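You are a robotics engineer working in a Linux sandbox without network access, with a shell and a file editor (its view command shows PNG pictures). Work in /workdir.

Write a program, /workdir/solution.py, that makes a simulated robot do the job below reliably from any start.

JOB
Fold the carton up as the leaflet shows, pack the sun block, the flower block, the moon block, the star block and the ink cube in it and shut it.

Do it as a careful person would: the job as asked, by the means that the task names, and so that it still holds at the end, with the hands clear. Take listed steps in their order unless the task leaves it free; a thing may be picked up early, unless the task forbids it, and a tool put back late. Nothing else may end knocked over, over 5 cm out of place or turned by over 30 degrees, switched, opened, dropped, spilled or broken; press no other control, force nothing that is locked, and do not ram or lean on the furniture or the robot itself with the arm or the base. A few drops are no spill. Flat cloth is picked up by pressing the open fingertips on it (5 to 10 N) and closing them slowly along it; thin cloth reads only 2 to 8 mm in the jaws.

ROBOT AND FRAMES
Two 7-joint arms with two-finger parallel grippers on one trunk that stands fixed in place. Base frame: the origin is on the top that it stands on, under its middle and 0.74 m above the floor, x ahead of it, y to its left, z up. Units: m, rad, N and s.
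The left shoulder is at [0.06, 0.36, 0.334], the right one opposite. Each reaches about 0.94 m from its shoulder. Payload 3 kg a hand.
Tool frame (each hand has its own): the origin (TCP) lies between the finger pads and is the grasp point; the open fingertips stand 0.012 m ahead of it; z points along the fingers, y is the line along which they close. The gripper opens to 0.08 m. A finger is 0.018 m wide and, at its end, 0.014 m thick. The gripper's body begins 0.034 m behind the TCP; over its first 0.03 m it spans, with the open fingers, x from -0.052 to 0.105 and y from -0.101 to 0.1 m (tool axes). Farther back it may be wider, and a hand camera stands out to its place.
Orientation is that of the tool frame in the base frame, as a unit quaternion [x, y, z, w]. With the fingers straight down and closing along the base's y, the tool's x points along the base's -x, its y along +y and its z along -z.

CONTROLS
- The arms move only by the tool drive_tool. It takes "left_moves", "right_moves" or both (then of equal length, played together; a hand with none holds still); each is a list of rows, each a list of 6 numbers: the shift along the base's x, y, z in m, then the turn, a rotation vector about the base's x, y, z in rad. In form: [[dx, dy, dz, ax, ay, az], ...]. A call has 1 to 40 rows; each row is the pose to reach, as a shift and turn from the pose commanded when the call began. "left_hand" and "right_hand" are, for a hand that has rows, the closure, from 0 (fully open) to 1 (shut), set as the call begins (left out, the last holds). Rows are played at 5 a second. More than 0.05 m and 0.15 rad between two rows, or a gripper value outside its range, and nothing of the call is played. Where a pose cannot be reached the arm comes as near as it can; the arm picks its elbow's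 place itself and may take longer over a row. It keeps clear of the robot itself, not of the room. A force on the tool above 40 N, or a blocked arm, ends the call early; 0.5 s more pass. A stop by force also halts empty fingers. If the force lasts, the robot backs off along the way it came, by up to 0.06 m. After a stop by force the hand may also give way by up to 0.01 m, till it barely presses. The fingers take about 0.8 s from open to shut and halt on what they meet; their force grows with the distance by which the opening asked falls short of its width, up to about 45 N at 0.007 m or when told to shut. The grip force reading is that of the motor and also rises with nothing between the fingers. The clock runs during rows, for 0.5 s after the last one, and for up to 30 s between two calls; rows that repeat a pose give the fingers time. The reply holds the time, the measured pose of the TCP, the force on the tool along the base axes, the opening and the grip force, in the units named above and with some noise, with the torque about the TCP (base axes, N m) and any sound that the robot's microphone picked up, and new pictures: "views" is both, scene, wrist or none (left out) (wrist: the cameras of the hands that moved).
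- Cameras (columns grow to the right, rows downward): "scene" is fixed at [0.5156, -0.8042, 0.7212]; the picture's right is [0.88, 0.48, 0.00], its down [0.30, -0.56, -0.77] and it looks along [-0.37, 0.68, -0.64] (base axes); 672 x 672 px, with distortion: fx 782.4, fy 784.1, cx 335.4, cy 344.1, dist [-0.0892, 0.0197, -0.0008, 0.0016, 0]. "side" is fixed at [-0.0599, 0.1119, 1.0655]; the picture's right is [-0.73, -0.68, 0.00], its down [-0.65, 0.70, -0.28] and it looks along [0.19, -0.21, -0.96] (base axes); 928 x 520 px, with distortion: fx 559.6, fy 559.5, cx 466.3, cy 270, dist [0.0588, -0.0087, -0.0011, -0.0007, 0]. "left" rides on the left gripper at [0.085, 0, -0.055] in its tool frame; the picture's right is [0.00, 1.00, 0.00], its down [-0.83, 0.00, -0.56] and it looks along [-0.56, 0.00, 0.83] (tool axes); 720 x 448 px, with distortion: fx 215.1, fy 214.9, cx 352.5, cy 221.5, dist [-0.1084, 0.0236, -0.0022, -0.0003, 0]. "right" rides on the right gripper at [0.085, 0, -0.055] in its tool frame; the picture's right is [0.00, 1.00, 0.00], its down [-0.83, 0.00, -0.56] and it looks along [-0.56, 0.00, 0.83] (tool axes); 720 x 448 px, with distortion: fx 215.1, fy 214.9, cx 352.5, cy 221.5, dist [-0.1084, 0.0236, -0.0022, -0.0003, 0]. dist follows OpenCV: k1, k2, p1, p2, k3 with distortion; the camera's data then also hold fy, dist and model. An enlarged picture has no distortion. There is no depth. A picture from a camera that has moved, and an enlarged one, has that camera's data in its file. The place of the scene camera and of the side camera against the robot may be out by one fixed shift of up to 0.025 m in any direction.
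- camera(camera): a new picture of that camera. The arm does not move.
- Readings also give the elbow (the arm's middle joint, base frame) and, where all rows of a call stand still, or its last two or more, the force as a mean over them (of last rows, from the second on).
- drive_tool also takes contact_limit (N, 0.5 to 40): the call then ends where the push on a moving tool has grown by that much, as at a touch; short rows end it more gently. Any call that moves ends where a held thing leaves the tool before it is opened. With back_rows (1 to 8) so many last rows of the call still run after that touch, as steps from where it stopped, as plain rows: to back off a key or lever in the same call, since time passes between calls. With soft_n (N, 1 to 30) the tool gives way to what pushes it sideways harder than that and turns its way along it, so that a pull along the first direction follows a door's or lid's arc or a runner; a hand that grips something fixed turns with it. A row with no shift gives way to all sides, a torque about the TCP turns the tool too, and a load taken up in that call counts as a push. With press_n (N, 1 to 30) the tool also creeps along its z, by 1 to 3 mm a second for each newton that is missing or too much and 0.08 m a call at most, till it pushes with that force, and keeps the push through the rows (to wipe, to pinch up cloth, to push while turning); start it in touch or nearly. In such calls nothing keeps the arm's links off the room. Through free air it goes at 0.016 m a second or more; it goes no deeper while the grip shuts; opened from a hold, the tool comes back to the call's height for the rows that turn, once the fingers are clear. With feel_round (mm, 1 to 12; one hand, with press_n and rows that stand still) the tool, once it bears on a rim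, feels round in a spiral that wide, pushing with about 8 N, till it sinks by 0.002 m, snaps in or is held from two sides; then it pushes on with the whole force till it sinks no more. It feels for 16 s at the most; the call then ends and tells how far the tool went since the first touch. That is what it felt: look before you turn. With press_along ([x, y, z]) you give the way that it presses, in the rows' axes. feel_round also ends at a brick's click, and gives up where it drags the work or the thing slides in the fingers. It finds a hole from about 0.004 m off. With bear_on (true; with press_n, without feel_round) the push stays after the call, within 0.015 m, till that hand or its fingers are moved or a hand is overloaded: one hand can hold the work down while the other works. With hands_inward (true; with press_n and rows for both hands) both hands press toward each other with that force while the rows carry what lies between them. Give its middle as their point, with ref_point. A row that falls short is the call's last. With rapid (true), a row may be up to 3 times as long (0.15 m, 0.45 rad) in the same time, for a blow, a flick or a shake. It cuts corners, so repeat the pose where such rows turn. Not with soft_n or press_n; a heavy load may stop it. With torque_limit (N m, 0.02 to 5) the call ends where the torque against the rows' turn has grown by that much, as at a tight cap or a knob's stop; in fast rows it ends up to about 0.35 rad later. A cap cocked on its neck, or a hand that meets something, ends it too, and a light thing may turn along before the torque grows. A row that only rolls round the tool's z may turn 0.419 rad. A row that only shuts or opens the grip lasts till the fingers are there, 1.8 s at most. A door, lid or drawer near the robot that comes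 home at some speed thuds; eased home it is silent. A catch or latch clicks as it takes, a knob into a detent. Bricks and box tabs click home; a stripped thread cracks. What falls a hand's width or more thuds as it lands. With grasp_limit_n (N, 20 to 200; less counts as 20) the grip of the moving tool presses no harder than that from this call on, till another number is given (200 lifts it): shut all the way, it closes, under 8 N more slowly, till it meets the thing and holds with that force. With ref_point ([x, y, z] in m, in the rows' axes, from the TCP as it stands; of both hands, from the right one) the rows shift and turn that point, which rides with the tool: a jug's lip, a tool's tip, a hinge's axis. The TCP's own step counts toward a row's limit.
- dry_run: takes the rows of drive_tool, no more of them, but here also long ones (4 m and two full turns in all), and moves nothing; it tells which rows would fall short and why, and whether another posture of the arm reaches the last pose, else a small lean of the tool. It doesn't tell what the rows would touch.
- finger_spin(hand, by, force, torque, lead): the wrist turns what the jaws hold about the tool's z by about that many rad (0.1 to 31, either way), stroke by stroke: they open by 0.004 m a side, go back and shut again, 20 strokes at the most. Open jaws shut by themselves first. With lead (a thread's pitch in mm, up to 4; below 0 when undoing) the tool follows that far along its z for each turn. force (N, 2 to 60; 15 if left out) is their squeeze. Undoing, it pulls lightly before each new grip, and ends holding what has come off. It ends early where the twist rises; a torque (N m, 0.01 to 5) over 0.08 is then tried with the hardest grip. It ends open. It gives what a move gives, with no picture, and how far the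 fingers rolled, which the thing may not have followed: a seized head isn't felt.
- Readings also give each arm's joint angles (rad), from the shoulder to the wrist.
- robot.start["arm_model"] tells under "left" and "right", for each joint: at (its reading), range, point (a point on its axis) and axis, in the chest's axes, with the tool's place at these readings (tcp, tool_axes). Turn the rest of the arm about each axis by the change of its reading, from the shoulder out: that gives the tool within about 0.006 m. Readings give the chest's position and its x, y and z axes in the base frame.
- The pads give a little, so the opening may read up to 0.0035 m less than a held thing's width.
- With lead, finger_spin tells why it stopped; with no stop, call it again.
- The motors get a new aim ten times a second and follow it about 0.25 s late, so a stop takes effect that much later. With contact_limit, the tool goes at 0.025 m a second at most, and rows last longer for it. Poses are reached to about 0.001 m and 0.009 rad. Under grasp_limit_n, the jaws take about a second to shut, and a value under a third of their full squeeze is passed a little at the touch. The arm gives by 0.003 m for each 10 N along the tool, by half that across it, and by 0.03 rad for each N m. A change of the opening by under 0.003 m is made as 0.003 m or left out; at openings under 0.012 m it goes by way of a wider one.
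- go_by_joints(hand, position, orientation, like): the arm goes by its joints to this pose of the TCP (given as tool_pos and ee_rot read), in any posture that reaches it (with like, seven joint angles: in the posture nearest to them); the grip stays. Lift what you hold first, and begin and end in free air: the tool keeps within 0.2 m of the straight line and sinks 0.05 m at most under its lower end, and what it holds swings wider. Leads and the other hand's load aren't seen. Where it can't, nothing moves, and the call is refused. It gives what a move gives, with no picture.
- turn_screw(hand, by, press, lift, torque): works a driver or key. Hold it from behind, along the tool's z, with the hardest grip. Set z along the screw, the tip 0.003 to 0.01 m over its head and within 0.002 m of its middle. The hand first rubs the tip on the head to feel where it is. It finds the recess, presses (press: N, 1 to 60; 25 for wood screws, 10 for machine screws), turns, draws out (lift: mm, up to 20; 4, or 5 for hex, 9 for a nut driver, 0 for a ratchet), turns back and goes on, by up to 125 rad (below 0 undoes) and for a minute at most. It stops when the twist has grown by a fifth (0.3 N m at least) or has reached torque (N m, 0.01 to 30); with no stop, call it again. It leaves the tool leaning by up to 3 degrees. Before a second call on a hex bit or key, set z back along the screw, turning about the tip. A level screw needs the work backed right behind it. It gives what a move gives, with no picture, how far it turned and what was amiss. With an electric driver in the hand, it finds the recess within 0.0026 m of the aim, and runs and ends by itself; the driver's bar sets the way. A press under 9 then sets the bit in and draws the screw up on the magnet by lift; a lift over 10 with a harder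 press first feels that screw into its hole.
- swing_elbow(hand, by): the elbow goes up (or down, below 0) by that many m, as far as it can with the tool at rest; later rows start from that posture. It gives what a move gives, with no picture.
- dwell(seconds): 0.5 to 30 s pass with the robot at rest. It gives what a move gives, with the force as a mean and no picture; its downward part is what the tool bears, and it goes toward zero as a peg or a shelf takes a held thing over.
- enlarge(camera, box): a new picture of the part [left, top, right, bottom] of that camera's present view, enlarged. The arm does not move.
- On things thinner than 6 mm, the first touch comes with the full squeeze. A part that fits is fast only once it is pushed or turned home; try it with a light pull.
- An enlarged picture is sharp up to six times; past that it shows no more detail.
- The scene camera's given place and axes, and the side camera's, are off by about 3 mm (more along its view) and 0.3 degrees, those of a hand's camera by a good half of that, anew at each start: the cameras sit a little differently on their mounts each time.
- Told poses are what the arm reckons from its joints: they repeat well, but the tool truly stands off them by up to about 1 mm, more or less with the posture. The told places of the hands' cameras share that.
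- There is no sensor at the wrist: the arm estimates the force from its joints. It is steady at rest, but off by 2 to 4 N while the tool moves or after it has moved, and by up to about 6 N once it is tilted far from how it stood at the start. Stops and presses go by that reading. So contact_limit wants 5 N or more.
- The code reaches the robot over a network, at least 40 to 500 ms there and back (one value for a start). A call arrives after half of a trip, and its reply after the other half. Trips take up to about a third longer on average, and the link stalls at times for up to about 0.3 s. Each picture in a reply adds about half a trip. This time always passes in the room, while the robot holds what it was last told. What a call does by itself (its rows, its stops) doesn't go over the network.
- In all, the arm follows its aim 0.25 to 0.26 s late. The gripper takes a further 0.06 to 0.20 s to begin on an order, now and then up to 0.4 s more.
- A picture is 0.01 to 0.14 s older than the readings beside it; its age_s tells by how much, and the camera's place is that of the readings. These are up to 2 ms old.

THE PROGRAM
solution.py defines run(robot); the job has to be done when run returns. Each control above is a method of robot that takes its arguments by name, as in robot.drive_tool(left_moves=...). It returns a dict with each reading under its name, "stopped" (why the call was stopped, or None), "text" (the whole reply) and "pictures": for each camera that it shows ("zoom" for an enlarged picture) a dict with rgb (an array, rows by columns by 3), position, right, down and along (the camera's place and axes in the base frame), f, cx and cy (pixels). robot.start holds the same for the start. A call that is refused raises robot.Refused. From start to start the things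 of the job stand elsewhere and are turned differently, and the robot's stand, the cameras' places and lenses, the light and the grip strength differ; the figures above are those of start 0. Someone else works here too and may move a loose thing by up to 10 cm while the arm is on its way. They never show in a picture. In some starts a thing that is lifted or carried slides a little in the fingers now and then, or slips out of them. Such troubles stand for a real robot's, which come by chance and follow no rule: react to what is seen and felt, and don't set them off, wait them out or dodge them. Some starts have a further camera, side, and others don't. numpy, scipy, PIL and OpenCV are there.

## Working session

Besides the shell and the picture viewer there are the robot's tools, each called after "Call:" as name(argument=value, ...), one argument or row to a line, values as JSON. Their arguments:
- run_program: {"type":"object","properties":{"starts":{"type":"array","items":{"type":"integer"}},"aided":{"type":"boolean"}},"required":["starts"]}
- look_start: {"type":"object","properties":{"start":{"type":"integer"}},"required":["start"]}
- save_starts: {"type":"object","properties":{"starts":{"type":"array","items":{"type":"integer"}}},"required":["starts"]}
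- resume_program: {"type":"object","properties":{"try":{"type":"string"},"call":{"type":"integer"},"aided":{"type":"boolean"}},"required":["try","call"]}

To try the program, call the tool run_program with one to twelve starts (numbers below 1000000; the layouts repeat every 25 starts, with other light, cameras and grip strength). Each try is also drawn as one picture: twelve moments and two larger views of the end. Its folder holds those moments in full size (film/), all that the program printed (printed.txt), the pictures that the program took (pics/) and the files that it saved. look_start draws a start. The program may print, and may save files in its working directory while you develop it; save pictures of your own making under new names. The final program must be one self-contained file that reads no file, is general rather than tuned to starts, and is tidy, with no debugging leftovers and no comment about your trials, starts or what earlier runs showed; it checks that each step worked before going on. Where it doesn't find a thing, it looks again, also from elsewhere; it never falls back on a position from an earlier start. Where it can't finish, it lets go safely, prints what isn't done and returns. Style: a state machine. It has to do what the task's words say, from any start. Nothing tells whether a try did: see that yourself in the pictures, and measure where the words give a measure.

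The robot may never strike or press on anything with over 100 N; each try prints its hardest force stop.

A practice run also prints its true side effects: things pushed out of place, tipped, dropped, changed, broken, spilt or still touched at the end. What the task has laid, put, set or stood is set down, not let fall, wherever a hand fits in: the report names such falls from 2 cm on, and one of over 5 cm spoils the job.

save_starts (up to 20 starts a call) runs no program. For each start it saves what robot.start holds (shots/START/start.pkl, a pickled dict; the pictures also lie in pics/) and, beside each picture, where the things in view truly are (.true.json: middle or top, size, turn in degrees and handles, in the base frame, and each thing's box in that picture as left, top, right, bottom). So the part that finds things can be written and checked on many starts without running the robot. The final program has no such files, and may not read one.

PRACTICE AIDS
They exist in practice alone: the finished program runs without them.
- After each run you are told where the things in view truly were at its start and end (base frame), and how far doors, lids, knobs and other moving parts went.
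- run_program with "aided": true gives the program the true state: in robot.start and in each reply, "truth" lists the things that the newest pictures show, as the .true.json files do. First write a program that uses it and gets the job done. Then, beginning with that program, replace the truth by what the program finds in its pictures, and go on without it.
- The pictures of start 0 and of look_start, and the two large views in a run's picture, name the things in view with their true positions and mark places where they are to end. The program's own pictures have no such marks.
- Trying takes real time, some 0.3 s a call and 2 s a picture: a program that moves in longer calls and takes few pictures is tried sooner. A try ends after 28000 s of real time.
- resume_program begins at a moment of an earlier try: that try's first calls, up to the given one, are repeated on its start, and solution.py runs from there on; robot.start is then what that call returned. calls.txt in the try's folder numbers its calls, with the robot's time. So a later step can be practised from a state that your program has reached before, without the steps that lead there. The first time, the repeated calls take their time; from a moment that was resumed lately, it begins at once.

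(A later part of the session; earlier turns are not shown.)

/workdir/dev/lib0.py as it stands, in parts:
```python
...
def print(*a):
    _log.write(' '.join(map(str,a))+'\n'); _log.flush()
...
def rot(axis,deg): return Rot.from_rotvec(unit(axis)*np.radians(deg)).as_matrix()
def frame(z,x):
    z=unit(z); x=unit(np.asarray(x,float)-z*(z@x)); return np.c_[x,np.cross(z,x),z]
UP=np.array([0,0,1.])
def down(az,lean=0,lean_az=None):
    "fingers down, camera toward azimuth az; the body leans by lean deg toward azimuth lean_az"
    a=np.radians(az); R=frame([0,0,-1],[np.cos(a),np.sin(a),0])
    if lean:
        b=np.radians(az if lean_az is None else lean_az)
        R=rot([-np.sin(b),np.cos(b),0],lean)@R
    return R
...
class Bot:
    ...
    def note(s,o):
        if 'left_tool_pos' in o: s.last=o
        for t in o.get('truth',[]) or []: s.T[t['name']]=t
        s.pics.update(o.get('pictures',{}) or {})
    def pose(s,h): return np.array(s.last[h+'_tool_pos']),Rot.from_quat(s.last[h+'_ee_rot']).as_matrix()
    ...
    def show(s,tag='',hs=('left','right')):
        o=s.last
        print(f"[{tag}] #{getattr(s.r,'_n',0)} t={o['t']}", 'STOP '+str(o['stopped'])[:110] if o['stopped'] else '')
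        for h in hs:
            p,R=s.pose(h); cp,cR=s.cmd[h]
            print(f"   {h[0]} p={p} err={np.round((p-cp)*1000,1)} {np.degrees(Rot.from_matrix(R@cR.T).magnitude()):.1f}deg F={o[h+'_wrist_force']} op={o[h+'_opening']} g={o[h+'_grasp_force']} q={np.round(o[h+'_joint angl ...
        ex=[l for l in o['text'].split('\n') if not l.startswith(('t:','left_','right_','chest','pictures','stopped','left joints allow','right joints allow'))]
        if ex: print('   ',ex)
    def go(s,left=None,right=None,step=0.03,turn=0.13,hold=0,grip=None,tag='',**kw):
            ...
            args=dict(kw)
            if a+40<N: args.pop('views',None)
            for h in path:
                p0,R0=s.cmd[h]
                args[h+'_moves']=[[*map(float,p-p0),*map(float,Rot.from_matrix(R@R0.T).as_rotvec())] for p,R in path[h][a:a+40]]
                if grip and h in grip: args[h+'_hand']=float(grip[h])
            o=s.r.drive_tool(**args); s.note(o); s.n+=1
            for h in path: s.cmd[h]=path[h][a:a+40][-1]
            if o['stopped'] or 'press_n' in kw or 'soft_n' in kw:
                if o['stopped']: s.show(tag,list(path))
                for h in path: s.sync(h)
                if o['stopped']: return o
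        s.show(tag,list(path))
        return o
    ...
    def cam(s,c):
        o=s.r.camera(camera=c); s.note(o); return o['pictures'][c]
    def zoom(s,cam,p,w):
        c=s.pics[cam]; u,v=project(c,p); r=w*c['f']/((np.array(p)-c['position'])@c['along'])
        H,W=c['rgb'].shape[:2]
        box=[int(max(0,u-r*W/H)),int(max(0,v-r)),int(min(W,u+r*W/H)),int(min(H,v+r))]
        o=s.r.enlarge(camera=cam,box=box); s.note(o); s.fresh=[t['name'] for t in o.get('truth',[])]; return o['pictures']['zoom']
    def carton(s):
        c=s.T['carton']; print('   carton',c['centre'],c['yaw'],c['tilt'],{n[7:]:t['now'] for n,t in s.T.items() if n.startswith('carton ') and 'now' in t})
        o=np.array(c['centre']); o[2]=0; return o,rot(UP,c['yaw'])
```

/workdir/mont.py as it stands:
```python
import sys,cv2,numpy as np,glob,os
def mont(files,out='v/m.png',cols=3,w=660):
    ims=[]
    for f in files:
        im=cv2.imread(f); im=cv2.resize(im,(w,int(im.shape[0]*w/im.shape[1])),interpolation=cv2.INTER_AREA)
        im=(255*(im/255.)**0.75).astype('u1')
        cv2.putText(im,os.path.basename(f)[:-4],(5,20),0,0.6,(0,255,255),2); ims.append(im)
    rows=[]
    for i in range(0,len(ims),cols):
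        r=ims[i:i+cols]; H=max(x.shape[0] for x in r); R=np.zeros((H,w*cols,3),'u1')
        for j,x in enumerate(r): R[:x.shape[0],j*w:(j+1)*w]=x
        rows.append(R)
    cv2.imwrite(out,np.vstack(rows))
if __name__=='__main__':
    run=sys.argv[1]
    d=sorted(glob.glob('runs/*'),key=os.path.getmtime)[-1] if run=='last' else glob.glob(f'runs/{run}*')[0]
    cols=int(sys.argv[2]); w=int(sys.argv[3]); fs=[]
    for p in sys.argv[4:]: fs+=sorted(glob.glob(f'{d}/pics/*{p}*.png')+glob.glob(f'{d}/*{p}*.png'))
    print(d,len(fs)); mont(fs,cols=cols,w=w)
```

```bash
cd /workdir; cat $(ls -dt runs/*|head -1)/log.txt | cut -c1-220; python3 mont.py last 3 640 _left _scene
```

```text
   carton [0.136, -0.174, 0.002] 165.0 0 {}
[] #2 t=1.4 
   l p=[0.5622 0.3468 0.4001] err=[-0.3  0.3  0.1] 0.2deg F=[-0.8, -3.1, -1.8] op=0.0 g=34.6 q=[ 0.03 -0.18 -0.    2.1  -0.    1.22  0.03]
   r p=[ 0.6275 -0.1493  0.3996] err=[-0.4  0.1 -0.4] 0.2deg F=[0.4, -0.6, 0.4] op=0.0 g=32.1 q=[ 0.26  0.14  0.1   1.72 -0.01  1.28  0.36]
[] #3 t=4.5 
   l p=[0.2497 0.1007 0.36  ] err=[-0.3  0.7  0. ] 0.1deg F=[1.5, -0.4, 0.2] op=0.0 g=35.0 q=[ 0.53 -0.8   0.35  2.66  0.26  1.26 -0.09]
   r p=[ 0.4009 -0.3994  0.3999] err=[ 0.9  0.6 -0.1] 0.1deg F=[-0.2, -0.8, 0.3] op=0.0 g=32.0 q=[ 0.06 -0.7  -0.14  2.53 -0.1   1.3  -0.02]
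[] #4 t=7.5 
   l p=[ 0.1357 -0.1742  0.2002] err=[-0.3 -0.2  0.2] 0.2deg F=[0.1, -0.4, 0.1] op=0.0 g=35.4 q=[ 0.69  0.21  0.74  2.24 -0.21  0.76  0.  ]
[] #5 t=9.2 
   l p=[ 0.1355 -0.1741  0.0197] err=[-0.5 -0.1 -0.3] 0.3deg F=[1.7, 0.2, 0.9] op=0.0 g=34.9 q=[ 0.93  0.64  0.44  2.18 -0.61  0.44  0.29]
[press] #6 t=10.3 
   l p=[ 0.1362 -0.1744  0.0153] err=[ 0.2 -0.4  2.3] 0.2deg F=[-0.1, 2.1, 6.0] op=0.0 g=34.5 q=[ 0.94  0.64  0.43  2.18 -0.62  0.44  0.3 ]
[drag] #7 t=12.9 
   l p=[ 0.1753 -0.1445  0.0152] err=[-0.7 -0.5  2.2] 0.3deg F=[-3.5, -3.1, 5.4] op=0.0 g=34.7 q=[ 0.85  0.6   0.42  2.26 -0.63  0.39  0.22]
   carton [0.167, -0.152, 0.002] 163.0 0 {'inner wall': -0.0, 'wall top': -0.0, 'front wall': 0.0, 'left front ear': 0.0, 'right front ear': 0.0, 'back wall': 0.0, 'right side': 0.1, 'left side': 0.0, 'right back ear': 0
[twist] #8 t=14.9 
   l p=[ 0.1778 -0.1438  0.0153] err=[1.8 0.2 2.3] 0.2deg F=[1.0, -3.3, 5.5] op=0.0 g=34.8 q=[ 0.92  0.58  0.35  2.26 -0.55  0.37  0.52]
   carton [0.167, -0.152, 0.002] 163.0 0 {'inner wall': -0.0, 'wall top': -0.0, 'front wall': 0.0, 'left front ear': 0.0, 'right front ear': 0.0, 'back wall': 0.0, 'right side': 0.1, 'left side': 0.0, 'right back ear': 0
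[drag] #9 t=17.1 
   l p=[ 0.1768 -0.1043  0.0153] err=[ 0.8 -0.3  2.3] 0.1deg F=[-0.4, -5.5, 6.3] op=0.0 g=34.5 q=[ 0.9   0.52  0.32  2.39 -0.58  0.3   0.53]
   carton [0.167, -0.136, 0.002] 164.0 0 {'inner wall': -0.0, 'wall top': -0.0, 'front wall': 0.0, 'left front ear': 0.0, 'right front ear': 0.0, 'back wall': 0.0, 'right side': 0.1, 'left side': 0.1, 'right back ear': 0
[] #10 t=18.3 
   l p=[ 0.176  -0.1031  0.0622] err=[-0.   0.9 -0.8] 0.1deg F=[-0.1, -2.3, -1.2] op=0.0 g=34.7 q=[ 0.81  0.39  0.45  2.44 -0.46  0.38  0.44]
   carton [0.167, -0.135, 0.002] 164.0 0 {'inner wall': -0.0, 'wall top': -0.0, 'front wall': 0.0, 'left front ear': 0.0, 'right front ear': 0.0, 'back wall': -0.0, 'right side': 0.1, 'left side': 0.1, 'right back ear': 
runs/007_start0 8
```

```bash
cd /workdir/dev; cat > e2.py <<'E'
def run(robot):
    b=Bot(robot)
    o,C=b.carton(); o=np.array([0.2443,-0.093,0]); C=rot(UP,-165)
    W=lambda u,v,z: o+C@np.array([u,v,z])
    L=b.cmd['left']; R=b.cmd['right']
    b.go(left=(np.r_[L[0][:2],0.40],L[1]),right=(np.r_[R[0][:2],0.40],R[1]),grip={'left':1,'right':1})
    b.go(right=(np.array([0.36,-0.15,0.36]),down(270)),left=(np.array([0.2,0.2,0.36]),down(180)),step=0.045)
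    RH=down(15,15); RL=down(195)
    b.go(right=(W(-0.045,0.0,0.25),RH))
    b.go(right=(W(-0.045,0.0,0.03),RH))
    b.go(right=(W(-0.045,0.0,0.0145),RH),hold=2,tag='hold')
    b.go(left=[(W(0.145,0.02,0.25),RL),(W(0.145,0.02,0.03),RL)],views='both')
    b.go(left=(W(0.145,0.02,0.0127),RL),hold=2,tag='down')
    def P(th,r=0.0485,pre=0.001):
        t=np.radians(th)
        return (W(0.0818+(r-pre)*np.cos(t)+0.0015*np.sin(t)+0.009,0.02,0.0127+(r-pre)*np.sin(t)*min(1,1.0)),RL)
    b.go(left=P(0),step=0.002,hold=2,tag='edge')
    def rep(): b.zoom('scene',W(0.07,0,0.03),0.1); b.carton()
    b.go(left=[P(t) for t in range(3,31,3)],hold=2,tag='30'); rep()
    b.go(left=[P(t) for t in range(33,61,3)],hold=2,tag='60'); rep()
    def Q(th,h):
        t=np.radians(th)
        return (W(0.0818+(h-0.0015)/np.tan(t)+0.0015/np.sin(t)+0.009,0.02,0.0124+h),RL)
    b.go(left=[Q(90,0.04)],step=0.004,hold=2,tag='90'); rep()
    b.go(left=[Q(90,0.04),(W(0.15,0.02,0.0524),RL)],step=0.01,hold=2,tag='release'); rep()
    robot.dwell(seconds=10); rep()
    b.go(left=[(W(0.15,0.02,0.04),RL),Q(90,0.03),Q(120,0.03)],step=0.005,hold=2,tag='120'); rep()
    b.go(left=[(W(0.15,0.02,0.04),RL)],step=0.01,hold=2,tag='release'); rep()
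    robot.dwell(seconds=10); rep()
E
cat lib0.py e2.py > ../solution.py
```

```text
(no output)
```

Call:
run_program(
  starts=[20],
  aided=true,
)

```text
start 20: the program ran to its end; ended at 57 s after 24 calls; force stops 0; side effects: gift box is still touched; picture: runs/008_start20/film.png
truly, at the start (base frame, m): carton middle [0.244, -0.093, 0.002], turned -165.0 degrees; sun block middle [0.041, 0.163, 0.014], turned -95.0 degrees; carton inside top [0.245, -0.095, 0.003], turned -165.0 degrees; flower block middle [0.102, 0.158, 0.014], turned -95.0 degrees; moon block middle [0.223, 0.149, 0.014], turned -95.0 degrees; star block middle [0.284, 0.144, 0.014], turned -95.0 degrees; ink cube middle [0.162, 0.153, 0.014], turned -95.0 degrees; box folding leaflet middle [0.515, -0.046, 0.133], turned -88.0 degrees; yellow t-shirt middle [0.481, 0.35, 0.036], its own corners (two of the hem, then the upper outer ends) [[0.402, 0.345, 0.005], [0.474, 0.353, 0.005], [0.53, 0.251, 0.005], [0.426, 0.426, 0.005]], the middle of its top edge [0.565, 0.327, 0.009], 20% lying open; blue basket middle [0.478, 0.34, 0.04], turned -90.0 degrees; carton left side middle [0.347, -0.066, 0.002], turned to -0.0 degrees (shut 90.0, open 0.0); carton left front ear middle [0.322, 0.028, 0.002], turned to -0.0 degrees (shut 90.0, open 0.0); carton left back ear middle [0.371, -0.159, 0.002], turned to 0.0 degrees (shut 90.0, open 0.0); order tray middle [0.162, 0.153, 0.005], turned -5.0 degrees
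truly, at the end (base frame, m): carton middle [0.244, -0.093, 0.002], turned -165.0 degrees; sun block middle [0.041, 0.163, 0.014], turned -95.0 degrees; carton inside top [0.245, -0.095, 0.003], turned -165.0 degrees; flower block middle [0.102, 0.158, 0.014], turned -95.0 degrees; moon block middle [0.223, 0.149, 0.014], turned -95.0 degrees; star block middle [0.284, 0.144, 0.014], turned -95.0 degrees; ink cube middle [0.162, 0.153, 0.014], turned -95.0 degrees; carton left side middle [0.347, -0.066, 0.002], turned to 0.1 degrees (shut 90.0, open 0.0); carton front wall middle [0.22, 0.0, 0.002], turned to 0.0 degrees (shut 90.0, open 0.0); carton back wall middle [0.269, -0.186, 0.002], turned to 0.0 degrees (shut 90.0, open 0.0); carton left back ear middle [0.372, -0.158, 0.002], turned to 0.1 degrees (shut 90.0, open 0.0); carton left front ear middle [0.322, 0.028, 0.002], turned to 0.0 degrees (shut 90.0, open 0.0); carton wall top middle [0.212, 0.027, 0.002], turned to -0.0 degrees (shut 90.0, open 0.0); carton right side middle [0.142, -0.121, 0.002], turned to 0.0 degrees (shut 90.0, open 0.0); carton inner wall middle [0.205, 0.053, 0.002], turned to -0.0 degrees (shut 90.0, open 0.0); carton right back ear middle [0.167, -0.213, 0.002], turned to 0.1 degrees (shut 90.0, open 0.0)
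truly, parts that move: carton left side turns from 90 (shut) to 0 (open) degrees: -0 at the start, -0 to 0.1 on the way, 0.1 at the end; carton left front ear turns from 90 (shut) to 0 (open) degrees: -0 at the start, -0 to -0 on the way, 0 at the end; carton left back ear turns from 90 (shut) to 0 (open) degrees: 0 at the start, 0 to 0.1 on the way, 0.1 at the end; carton back wall turns from 90 (shut) to 0 (open) degrees: -0 at the start, -0 to -0 on the way, 0 at the end; carton left lid wing turns from 90 (shut) to 0 (open) degrees: 0 at the start, 0 to 0 on the way, 0 at the end; carton lid turns from 90 (shut) to 0 (open) degrees: 0 at the start, 0 to 0 on the way, 0 at the end; carton inner wall turns from 90 (shut) to 0 (open) degrees: 0 at the start, 0 to 0 on the way, -0 at the end; carton wall top turns from 90 (shut) to 0 (open) degrees: -0 at the start, -0 to -0 on the way, -0 at the end
```

```bash
cd /workdir; cat $(ls -dt runs/*|head -1)/log.txt | cut -c1-260; python3 mont.py last 4 480 zoom
```

```text
   carton [0.244, -0.093, 0.002] -165.0 0 {'left side': -0.0, 'left front ear': -0.0, 'left back ear': 0.0}
[] #2 t=1.6 
   l p=[0.3655 0.4092 0.3996] err=[-0.3  0.3 -0.4] 0.1deg F=[0.3, 0.1, -1.4] op=0.0 g=33.8 q=[-0.17 -0.81  0.01  2.61  0.    1.34 -0.16]
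   r p=[0.6179 0.0404 0.3995] err=[-0.6 -0.9 -0.5] 0.0deg F=[0.2, 0.2, 0.2] op=0.0 g=34.2 q=[ 0.55  0.43  0.1   1.31 -0.04  1.4   0.64]
[] #3 t=4.9 
   l p=[0.1992 0.1994 0.3596] err=[-0.8 -0.6 -0.4] 0.3deg F=[-0.7, 0.6, -0.9] op=0.0 g=34.3 q=[ 0.19 -1.36  0.46  2.85  0.45  1.62  0.31]
   r p=[ 0.3592 -0.15    0.3597] err=[-0.8  0.  -0.3] 0.4deg F=[0.6, -0.2, 1.3] op=0.0 g=33.9 q=[ 0.58 -0.6   0.03  2.57  0.02  1.16 -0.98]
[] #4 t=8.6 
   r p=[ 0.2877 -0.0815  0.2503] err=[-0.1 -0.1  0.3] 0.3deg F=[1.0, 0.2, 1.9] op=0.0 g=33.8 q=[ 1.04 -0.34 -0.22  2.62  0.08  1.08 -2.6 ]
[] #5 t=10.8 
   r p=[ 0.2875 -0.0819  0.0298] err=[-0.3 -0.5 -0.2] 0.3deg F=[1.1, 0.0, 0.3] op=0.0 g=34.3 q=[ 1.08  0.3  -0.17  2.65  0.48  0.45 -2.95]
[hold] #6 t=12.0 
   r p=[ 0.2881 -0.0815  0.0172] err=[ 0.3 -0.1  2.7] 0.3deg F=[-1.2, -2.4, 10.1] op=0.0 g=33.8 q=[ 1.06  0.34 -0.15  2.64  0.51  0.42 -2.98]
[] #7 t=13.7 
   l p=[0.1674 0.076  0.3208] err=[ 58.  225.8 290.8] 9.8deg F=[0.2, 0.3, 0.2] op=0.0 g=34.1 q=[ 0.21 -1.2   0.83  2.73  0.76  1.48  0.6 ]
    ['left hand out of reach, approached as far as the arm can: row 5 (row 5: the arm would meet the other arm; short by 0.011 m and 0.0 rad)']
[down] #8 t=14.6 
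   l p=[0.1682 0.0749 0.3209] err=[ 58.8 224.7 308.2] 9.8deg F=[0.5, 0.2, 0.0] op=0.0 g=34.4 q=[ 0.21 -1.2   0.83  2.73  0.77  1.48  0.6 ]
    ['left hand out of reach, approached as far as the arm can: row 1 (row 1: the arm would meet the other arm; short by 0.017 m and 0.0 rad)']
[edge] #9 t=15.8 
   l p=[0.1682 0.0749 0.3209] err=[ 52.3 223.  308.2] 9.8deg F=[0.6, 0.1, -0.1] op=0.0 g=33.8 q=[ 0.21 -1.2   0.83  2.73  0.77  1.48  0.6 ]
    ['left hand out of reach, approached as far as the arm can: row 3 (row 3: the arm would meet the other arm; short by 0.005 m and 0.0 rad)']
[30] #10 t=18.9 
   l p=[0.173 0.077 0.344] err=[ 51.7 223.7 307.6] 9.8deg F=[-1.2, -0.2, -1.2] op=0.0 g=33.6 q=[ 0.18 -1.2   0.78  2.69  0.72  1.53  0.58]
   carton [0.244, -0.093, 0.002] -165.0 0 {'left side': 0.1, 'left front ear': 0.0, 'left back ear': 0.1, 'back wall': 0.0, 'left lid wing': 0.0, 'lid': 0.0, 'inner wall': -0.0, 'wall top': -0.0, 'front wall': 0.0, 'right side': 0.0, 'right back ear': 0.1}
[60] #12 t=22.1 
   l p=[0.1897 0.081  0.3618] err=[ 52.1 223.3 308. ] 9.8deg F=[-0.1, -0.1, -0.9] op=0.0 g=33.7 q=[ 0.14 -1.16  0.74  2.64  0.67  1.54  0.56]
   carton [0.244, -0.093, 0.002] -165.0 0 {'left side': 0.1, 'left front ear': 0.0, 'left back ear': 0.1, 'back wall': 0.0, 'left lid wing': 0.0, 'lid': 0.0, 'inner wall': -0.0, 'wall top': -0.0, 'front wall': 0.0, 'right side': 0.0, 'right back ear': 0.1}
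[90] #14 t=24.6 
   l p=[0.2119 0.0878 0.36  ] err=[ 51.6 224.  307.6] 10.0deg F=[-0.7, -0.1, -0.8] op=0.0 g=33.8 q=[ 0.1  -1.11  0.74  2.64  0.65  1.5   0.52]
   carton [0.244, -0.093, 0.002] -165.0 0 {'left side': 0.1, 'left front ear': 0.0, 'left back ear': 0.1, 'back wall': 0.0, 'left lid wing': 0.0, 'lid': 0.0, 'inner wall': -0.0, 'wall top': -0.0, 'front wall': 0.0, 'right side': 0.0, 'right back ear': 0.1}
[release] #16 t=27.2 
   l p=[0.1569 0.0727 0.3601] err=[ 52.3 223.8 307.7] 9.8deg F=[0.5, -0.4, -1.0] op=0.0 g=33.4 q=[ 0.2  -1.22  0.76  2.65  0.71  1.58  0.62]
   carton [0.244, -0.093, 0.002] -165.0 0 {'left side': 0.1, 'left front ear': 0.0, 'left back ear': 0.1, 'back wall': 0.0, 'left lid wing': 0.0, 'lid': 0.0, 'inner wall': -0.0, 'wall top': -0.0, 'front wall': 0.0, 'right side': 0.0, 'right back ear': 0.1}
   carton [0.244, -0.093, 0.002] -165.0 0 {'left side': 0.1, 'left front ear': 0.0, 'left back ear': 0.1, 'back wall': 0.0, 'left lid wing': 0.0, 'lid': 0.0, 'inner wall': -0.0, 'wall top': -0.0, 'front wall': 0.0, 'right side': 0.0, 'right back ear': 0.1}
[120] #20 t=43.1 
   l p=[0.2283 0.0918 0.35  ] err=[ 52.3 223.8 307.6] 9.8deg F=[-1.7, 0.0, 0.3] op=0.0 g=34.1 q=[ 0.07 -1.08  0.75  2.66  0.65  1.45  0.48]
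   carton [0.244, -0.093, 0.002] -165.0 0 {'left side': 0.1, 'left front ear': 0.0, 'left back ear': 0.1, 'back wall': 0.0, 'left lid wing': 0.0, 'lid': 0.0, 'inner wall': -0.0, 'wall top': -0.0, 'front wall': 0.0, 'right side': 0.0, 'right back ear': 0.1}
[release] #22 t=45.9 
   l p=[0.1564 0.0725 0.3478] err=[ 51.8 223.6 307.8] 9.8deg F=[0.4, 0.5, 0.3] op=0.0 g=34.0 q=[ 0.2  -1.23  0.79  2.68  0.74  1.56  0.62]
   carton [0.244, -0.093, 0.002] -165.0 0 {'left side': 0.1, 'left front ear': 0.0, 'left back ear': 0.1, 'back wall': 0.0, 'left lid wing': 0.0, 'lid': 0.0, 'inner wall': -0.0, 'wall top': -0.0, 'front wall': 0.0, 'right side': 0.0, 'right back ear': 0.1}
   carton [0.244, -0.093, 0.002] -165.0 0 {'left side': 0.1, 'left front ear': 0.0, 'left back ear': 0.1, 'back wall': 0.0, 'left lid wing': 0.0, 'lid': 0.0, 'inner wall': -0.0, 'wall top': -0.0, 'front wall': 0.0, 'right side': 0.0, 'right back ear': 0.1}
runs/008_start20 8
```

View /workdir/v/m.png

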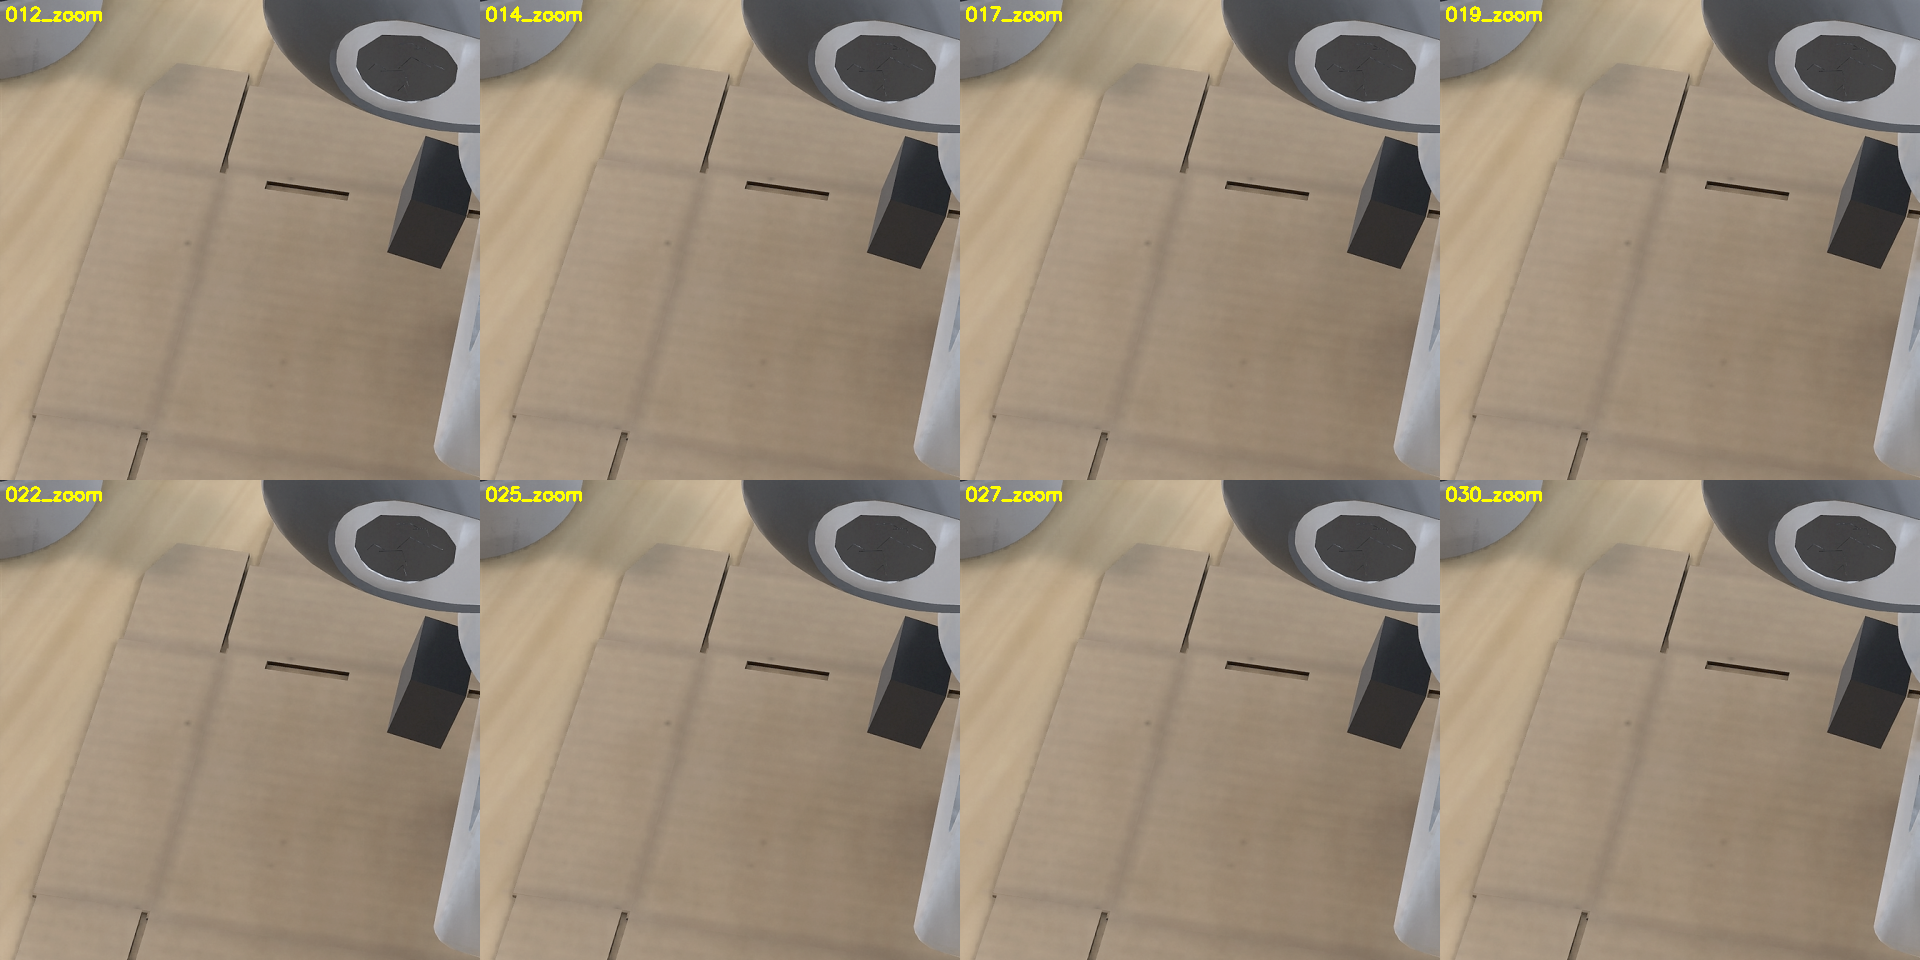

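```bash
cd /workdir/dev; python3 - <<'E'
s=open('lib0.py').read()
s=s.replace("            if o['stopped'] or 'press_n'","            if 'out of reach' in o['text']:\n                s.show(tag,list(path)); s.cam('scene'); raise SystemExit\n            if o['stopped'] or 'press_n'")
s=s.replace("{n[7:]:t['now'] for n,t in s.T.items() if n.startswith('carton ') and 'now' in t})","{''.join(w[0] for w in n[7:].split()):t['now'] for n,t in s.T.items() if n.startswith('carton ') and abs(t.get('now',0))>0.5 and n in s.fresh})")
s=s.replace("        for t in o.get('truth',[]) or []: s.T[t['name']]=t","        for t in o.get('truth',[]) or []: s.T[t['name']]=t\n        if o.get('pictures'): s.fresh=[t['name'] for t in o.get('truth',[])]")
open('lib0.py','w').write(s)
s=open('e2.py').read()
s=s.replace("right=(np.array([0.36,-0.15,0.36]),down(270))","right=(np.array([0.36,-0.3,0.36]),down(240))").replace("RH=down(15,15)","RH=down(285,12,0)").replace("W(-0.045,0.0,","W(-0.02,0.2,").replace("0.0145","0.0138").replace("0.02,0.0","-0.01,0.0").replace("W(0.145,0.02,0.25)","W(0.145,-0.01,0.25)").replace("W(--0.01","W(-0.02")
s=s.replace("seconds=10","seconds=4")
open('e2.py','w').write(s)
E
cat lib0.py e2.py > ../solution.py; grep -n "W(" e2.py | head -8
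```

```text
9:    b.go(right=(W(-0.02,0.2,0.25),RH))
10:    b.go(right=(W(-0.02,0.2,0.03),RH))
11:    b.go(right=(W(-0.02,0.2,0.0138),RH),hold=2,tag='hold')
12:    b.go(left=[(W(0.145,-0.01,0.25),RL),(W(0.145,-0.01,0.03),RL)],views='both')
13:    b.go(left=(W(0.145,-0.01,0.0127),RL),hold=2,tag='down')
16:        return (W(0.0818+(r-pre)*np.cos(t)+0.0015*np.sin(t)+0.009,-0.01,0.0127+(r-pre)*np.sin(t)*min(1,1.0)),RL)
18:    def rep(): b.zoom('scene',W(0.07,0,0.03),0.1); b.carton()
23:        return (W(0.0818+(h-0.0015)/np.tan(t)+0.0015/np.sin(t)+0.009,-0.01,0.0124+h),RL)
```

Call:
run_program(
  starts=[20],
  aided=true,
)

```text
start 20: the program ran to its end; ended at 50 s after 24 calls; force stops 0; side effects: gift box lid is still touched; picture: runs/009_start20/film.png
truly, at the start (base frame, m): carton middle [0.244, -0.093, 0.002], turned -165.0 degrees; sun block middle [0.041, 0.163, 0.014], turned -95.0 degrees; carton inside top [0.245, -0.095, 0.003], turned -165.0 degrees; flower block middle [0.102, 0.158, 0.014], turned -95.0 degrees; moon block middle [0.223, 0.149, 0.014], turned -95.0 degrees; star block middle [0.284, 0.144, 0.014], turned -95.0 degrees; ink cube middle [0.162, 0.153, 0.014], turned -95.0 degrees; box folding leaflet middle [0.515, -0.046, 0.133], turned -88.0 degrees; yellow t-shirt middle [0.481, 0.35, 0.036], its own corners (two of the hem, then the upper outer ends) [[0.402, 0.345, 0.005], [0.474, 0.353, 0.005], [0.53, 0.251, 0.005], [0.426, 0.426, 0.005]], the middle of its top edge [0.565, 0.327, 0.009], 20% lying open; blue basket middle [0.478, 0.34, 0.04], turned -90.0 degrees; carton left side middle [0.347, -0.066, 0.002], turned to -0.0 degrees (shut 90.0, open 0.0); carton left front ear middle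 [0.322, 0.028, 0.002], turned to -0.0 degrees (shut 90.0, open 0.0); carton left back ear middle [0.371, -0.159, 0.002], turned to 0.0 degrees (shut 90.0, open 0.0); order tray middle [0.162, 0.153, 0.005], turned -5.0 degrees
truly, at the end (base frame, m): carton middle [0.247, -0.092, 0.002], turned -166.0 degrees; carton inside top [0.247, -0.094, 0.003], turned -166.0 degrees; flower block middle [0.102, 0.158, 0.014], turned -95.0 degrees; moon block middle [0.223, 0.149, 0.014], turned -95.0 degrees; star block middle [0.284, 0.144, 0.014], turned -95.0 degrees; ink cube middle [0.162, 0.153, 0.014], turned -95.0 degrees; carton lid middle [0.293, -0.274, 0.002], turned to 0.0 degrees (shut 90.0, open 0.0); carton right side middle [0.144, -0.119, 0.002], turned to 0.7 degrees (shut 90.0, open 0.0); carton lid flap middle [0.315, -0.357, 0.002], turned to 0.1 degrees (shut 90.0, open 0.0); carton left lid wing middle [0.387, -0.253, 0.002], turned to 0.1 degrees (shut 90.0, open 0.0); carton right front ear middle [0.12, -0.025, 0.002], turned to -0.0 degrees (shut 90.0, open 0.0); carton back wall middle [0.271, -0.186, 0.002], turned to -0.0 degrees (shut 90.0, open 0.0); carton right lid wing middle [0.202, -0.301, 0.002], turned to 0.0 degrees (shut 90.0, open 0.0); carton right back ear middle [0.168, -0.212, 0.002], turned to -0.0 degrees (shut 90.0, open 0.0); carton left back ear middle [0.373, -0.159, 0.002], turned to 0.0 degrees (shut 90.0, open 0.0); carton front wall middle [0.223, 0.001, 0.002], turned to -0.0 degrees (shut 90.0, open 0.0)
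truly, parts that move: carton left side turns from 90 (shut) to 0 (open) degrees: -0 at the start, -0 to -0 on the way, 0 at the end; carton left front ear turns from 90 (shut) to 0 (open) degrees: -0 at the start, -0 to -0 on the way, -0 at the end; carton left back ear turns from 90 (shut) to 0 (open) degrees: 0 at the start, 0 to 0 on the way, 0 at the end; carton left lid wing turns from 90 (shut) to 0 (open) degrees: 0 at the start, 0 to 0.1 on the way, 0.1 at the end; carton lid turns from 90 (shut) to 0 (open) degrees: 0 at the start, 0 to 0 on the way, 0 at the end; carton lid flap turns from 90 (shut) to 0 (open) degrees: 0 at the start, 0 to 0.1 on the way, 0.1 at the end; carton back wall turns from 90 (shut) to 0 (open) degrees: -0 at the start, -0 to -0 on the way, -0 at the end; carton inner wall turns from 90 (shut) to 0 (open) degrees: 0 at the start, 0 to 0 on the way, 0 at the end
```

```bash
cd /workdir; cat $(ls -dt runs/*|head -1)/log.txt | cut -c1-200|tail -n +8; python3 mont.py last 4 400 zoom
```

```text
[] #4 t=7.8 
   r p=[ 0.3155 -0.281   0.2499] err=[ 0.1  0.  -0.1] 0.4deg F=[0.6, 0.2, 0.5] op=0.0 g=33.8 q=[ 0.62 -0.73 -0.38  2.88 -0.19  1.16 -1.37]
[] #5 t=10.3 
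   r p=[ 0.3154 -0.2815  0.0296] err=[ 0.  -0.5 -0.4] 0.2deg F=[0.7, -0.4, 2.0] op=0.0 g=33.9 q=[ 0.83  0.19 -0.4   2.93  0.62  0.28 -2.01]
[hold] #6 t=11.5 
   r p=[ 0.3154 -0.2818  0.0165] err=[ 0.  -0.8  2.7] 0.2deg F=[-1.5, -0.3, 11.9] op=0.0 g=33.7 q=[ 0.76  0.26 -0.3   2.9   0.75  0.25 -2.11]
[] #7 t=17.3 
   l p=[ 0.1017 -0.1215  0.0298] err=[ 0.  -0.6 -0.2] 0.1deg F=[-0.4, 0.1, 0.1] op=0.0 g=33.9 q=[ 1.21  0.46  0.22  2.41 -0.33  0.3   1.98]
[down] #8 t=18.7 
   l p=[ 0.1019 -0.1209  0.0134] err=[ 0.2 -0.   0.7] 0.2deg F=[-0.5, 0.2, 3.0] op=0.0 g=34.3 q=[ 1.19  0.51  0.22  2.39 -0.42  0.27  2.05]
[edge] #9 t=20.6 
   l p=[ 0.1072 -0.1195  0.0135] err=[-0.9 -0.4  0.8] 0.3deg F=[-3.7, -0.1, 3.0] op=0.0 g=33.8 q=[ 1.22  0.51  0.19  2.4  -0.35  0.26  1.99]
[30] #10 t=23.6 
   l p=[ 0.1133 -0.1177  0.0361] err=[-0.2 -0.  -0.3] 0.1deg F=[-1.0, -0.6, -2.5] op=0.0 g=34.0 q=[ 1.31  0.43  0.12  2.43 -0.17  0.29  1.84]
   carton [0.247, -0.092, 0.002] -166.0 0 {'rs': 0.7}
[60] #12 t=26.8 
   l p=[ 0.1301 -0.1131  0.0537] err=[ 0.3  0.2 -0.1] 0.1deg F=[-0.1, 0.6, -0.5] op=0.0 g=33.7 q=[ 1.26  0.37  0.14  2.45 -0.15  0.32  1.79]
   carton [0.247, -0.092, 0.002] -166.0 0 {'rs': 0.7}
[90] #14 t=29.2 
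   l p=[ 0.1524 -0.1071  0.0519] err=[-0.2  0.1 -0.5] 0.2deg F=[-1.1, -0.2, -0.6] op=0.0 g=34.2 q=[ 1.22  0.38  0.13  2.46 -0.15  0.32  1.74]
   carton [0.247, -0.092, 0.002] -166.0 0 {'rs': 0.7}
[release] #16 t=32.2 
   l p=[ 0.0968 -0.1223  0.0524] err=[-0.  -0.1  0. ] 0.1deg F=[-0.3, -0.2, 0.2] op=0.0 g=34.1 q=[ 1.17  0.4   0.28  2.42 -0.32  0.34  1.98]
   carton [0.247, -0.092, 0.002] -166.0 0 {'rs': 0.7}
   carton [0.247, -0.092, 0.002] -166.0 0 {'rs': 0.7}
[120] #20 t=42.1 
   l p=[ 0.1686 -0.1033  0.0421] err=[ 0.4 -0.3 -0.3] 0.1deg F=[-1.3, -1.0, -0.6] op=0.0 g=33.4 q=[ 1.16  0.4   0.15  2.45 -0.2   0.3   1.74]
   carton [0.247, -0.092, 0.002] -166.0 0 {'rs': 0.7}
[release] #22 t=45.4 
   l p=[ 0.0972 -0.1218  0.0399] err=[ 0.4  0.4 -0.1] 0.1deg F=[-0.8, -1.1, -0.9] op=0.0 g=33.8 q=[ 1.17  0.44  0.27  2.41 -0.36  0.32  2.01]
   carton [0.247, -0.092, 0.002] -166.0 0 {'rs': 0.7}
   carton [0.247, -0.092, 0.002] -166.0 0 {'rs': 0.7}
runs/009_start20 8
```

View /workdir/v/m.png

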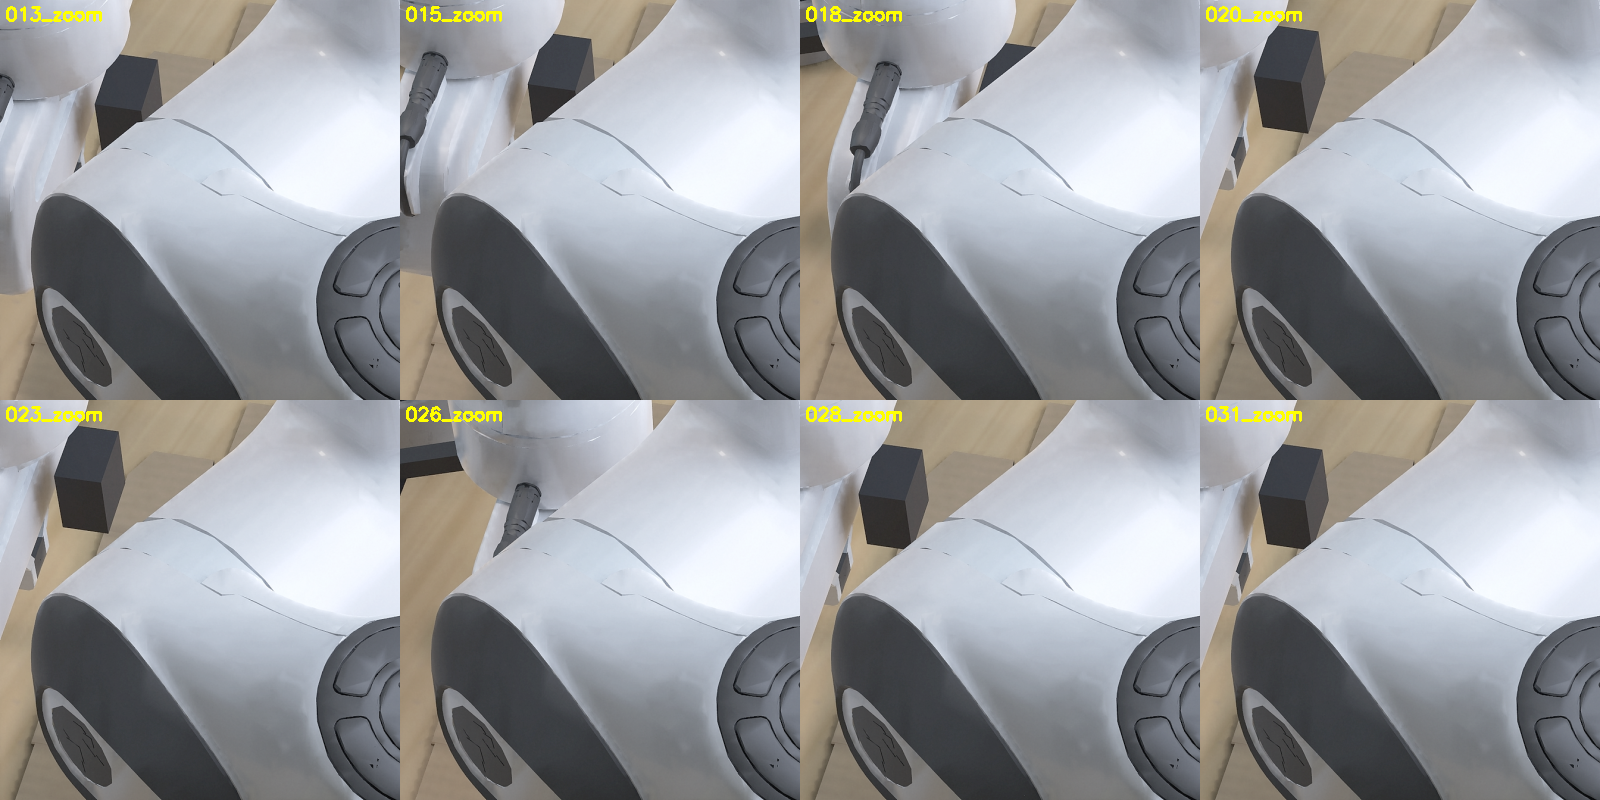

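```bash
cd /workdir/dev; cat > e3.py <<'E'
def run(robot):
    b=Bot(robot)
    o,C=b.carton(); o=np.array([0.2443,-0.093,0]); C=rot(UP,-165)
    W=lambda u,v,z: o+C@np.array([u,v,z])
    L=b.cmd['left']; R=b.cmd['right']
    b.go(left=(np.r_[L[0][:2],0.40],L[1]),grip={'left':0})
    b.go(right=(np.array([0.5,-0.35,0.40]),down(180)),left=(np.array([0.3,0.2,0.36]),down(135)),step=0.045)
    n=C[:,0]; t=-C[:,1]; H=W(0.0818,0,0.003); TIP=0.0126
    def pose(a,al,w,press):
        "A's lower corner a inside the hinge"
        c,s=np.cos(np.radians(al)),np.sin(np.radians(al))
        e=n*c+UP*s; z=n*s-UP*c
        p=H-n*a-UP*press+e*(w/2+(0.014 if al>0 else 0))-z*TIP+(n*0.014 if al<=0 else 0)
        return p,frame(z,t)
    p,R=pose(0.041,-1.6,0.08,0.002)
    b.go(left=[(p+[0,0,0.15],R),(p+[0,0,0.008],R)])
    b.go(left=(p,R),hold=2,tag='down',views='wrist')
    def rep(): b.carton(); print('   ft',b.last['left_ft_torque'])
    b.go(left=(p,R),hold=2,grip={'left':1-0.072/0.08},tag='pinch',views='wrist'); rep()
    a=0.072+0.014-0.0485; Lw=0.0485; w=0.072
    for th in [15,30,45,55,65]:
        T=np.radians(th); d=np.hypot(a+Lw*np.cos(T),Lw*np.sin(T)); al=np.degrees(np.arctan2(Lw*np.sin(T),a+Lw*np.cos(T)))
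        w=min(w-0.0031,d-0.014-0.001); a=np.sqrt((w+0.014)**2-(Lw*np.sin(T))**2)-Lw*np.cos(T)+0.001
        al=np.degrees(np.arcsin(Lw*np.sin(T)/(w+0.014)))
        if al>35: break
        print(th,w,a,al)
        b.go(left=pose(a,al,w,0.002),turn=0.06,grip={'left':1-w/0.08},hold=1,tag=str(th),views='wrist'); rep()
    b.go(left=b.cmd['left'],grip={'left':0},hold=3,tag='open',views='wrist'); rep()
E
cat lib0.py e3.py > ../solution.py
```

```text
(no output)
```

Call:
run_program(
  starts=[20],
  aided=true,
)

```text
start 20: the program ran to its end; ended at 21 s after 10 calls; force stops 0; side effects: gift box is still touched; picture: runs/010_start20/film.png
truly, at the start (base frame, m): carton middle [0.244, -0.093, 0.002], turned -165.0 degrees; sun block middle [0.041, 0.163, 0.014], turned -95.0 degrees; carton inside top [0.245, -0.095, 0.003], turned -165.0 degrees; flower block middle [0.102, 0.158, 0.014], turned -95.0 degrees; moon block middle [0.223, 0.149, 0.014], turned -95.0 degrees; star block middle [0.284, 0.144, 0.014], turned -95.0 degrees; ink cube middle [0.162, 0.153, 0.014], turned -95.0 degrees; box folding leaflet middle [0.515, -0.046, 0.133], turned -88.0 degrees; yellow t-shirt middle [0.481, 0.35, 0.036], its own corners (two of the hem, then the upper outer ends) [[0.402, 0.345, 0.005], [0.474, 0.353, 0.005], [0.53, 0.251, 0.005], [0.426, 0.426, 0.005]], the middle of its top edge [0.565, 0.327, 0.009], 20% lying open; blue basket middle [0.478, 0.34, 0.04], turned -90.0 degrees; carton left side middle [0.347, -0.066, 0.002], turned to -0.0 degrees (shut 90.0, open 0.0); carton left front ear middle [0.322, 0.028, 0.002], turned to -0.0 degrees (shut 90.0, open 0.0); carton left back ear middle [0.371, -0.159, 0.002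], turned to 0.0 degrees (shut 90.0, open 0.0); order tray middle [0.162, 0.153, 0.005], turned -5.0 degrees
truly, at the end (base frame, m): carton middle [0.252, -0.093, 0.002], turned -165.0 degrees; sun block middle [0.041, 0.163, 0.014], turned -95.0 degrees; carton inside top [0.252, -0.095, 0.003], turned -165.0 degrees; flower block middle [0.102, 0.158, 0.014], turned -95.0 degrees; moon block middle [0.223, 0.149, 0.014], turned -95.0 degrees; star block middle [0.284, 0.144, 0.014], turned -95.0 degrees; ink cube middle [0.162, 0.153, 0.014], turned -95.0 degrees; carton right side middle [0.149, -0.12, 0.002], turned to 1.0 degrees (shut 90.0, open 0.0); carton right back ear middle [0.173, -0.213, 0.002], turned to 0.3 degrees (shut 90.0, open 0.0); carton right front ear middle [0.124, -0.026, 0.002], turned to 0.0 degrees (shut 90.0, open 0.0); carton front wall middle [0.227, 0.0, 0.002], turned to 0.1 degrees (shut 90.0, open 0.0); carton back wall middle [0.276, -0.186, 0.002], turned to 0.2 degrees (shut 90.0, open 0.0); carton wall top middle [0.22, 0.027, 0.002], turned to -0.0 degrees (shut 90.0, open 0.0); carton inner wall middle [0.213, 0.053, 0.002], turned to -0.0 degrees (shut 90.0, open 0.0); carton right lid wing middle [0.207, -0.302, 0.002], turned to 0.1 degrees (shut 90.0, open 0.0); carton left side middle [0.354, -0.066, 0.002], turned to 0.1 degrees (shut 90.0, open 0.0)
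truly, parts that move: carton left side turns from 90 (shut) to 0 (open) degrees: -0 at the start, -0 to 0.1 on the way, 0.1 at the end; carton left front ear turns from 90 (shut) to 0 (open) degrees: -0 at the start, -0 to -0 on the way, -0 at the end; carton left back ear turns from 90 (shut) to 0 (open) degrees: 0 at the start, 0 to 0 on the way, 0 at the end; carton inner wall turns from 90 (shut) to 0 (open) degrees: 0 at the start, 0 to 0 on the way, -0 at the end; carton wall top turns from 90 (shut) to 0 (open) degrees: -0 at the start, -0 to -0 on the way, -0 at the end; carton front wall turns from 90 (shut) to 0 (open) degrees: -0 at the start, -0 to 0.1 on the way, 0.1 at the end; carton left lid wing turns from 90 (shut) to 0 (open) degrees: 0 at the start, 0 to 0 on the way, 0 at the end; carton right side turns from 90 (shut) to 0 (open) degrees: -0 at the start, -0 to 1 on the way, 1 at the end
```

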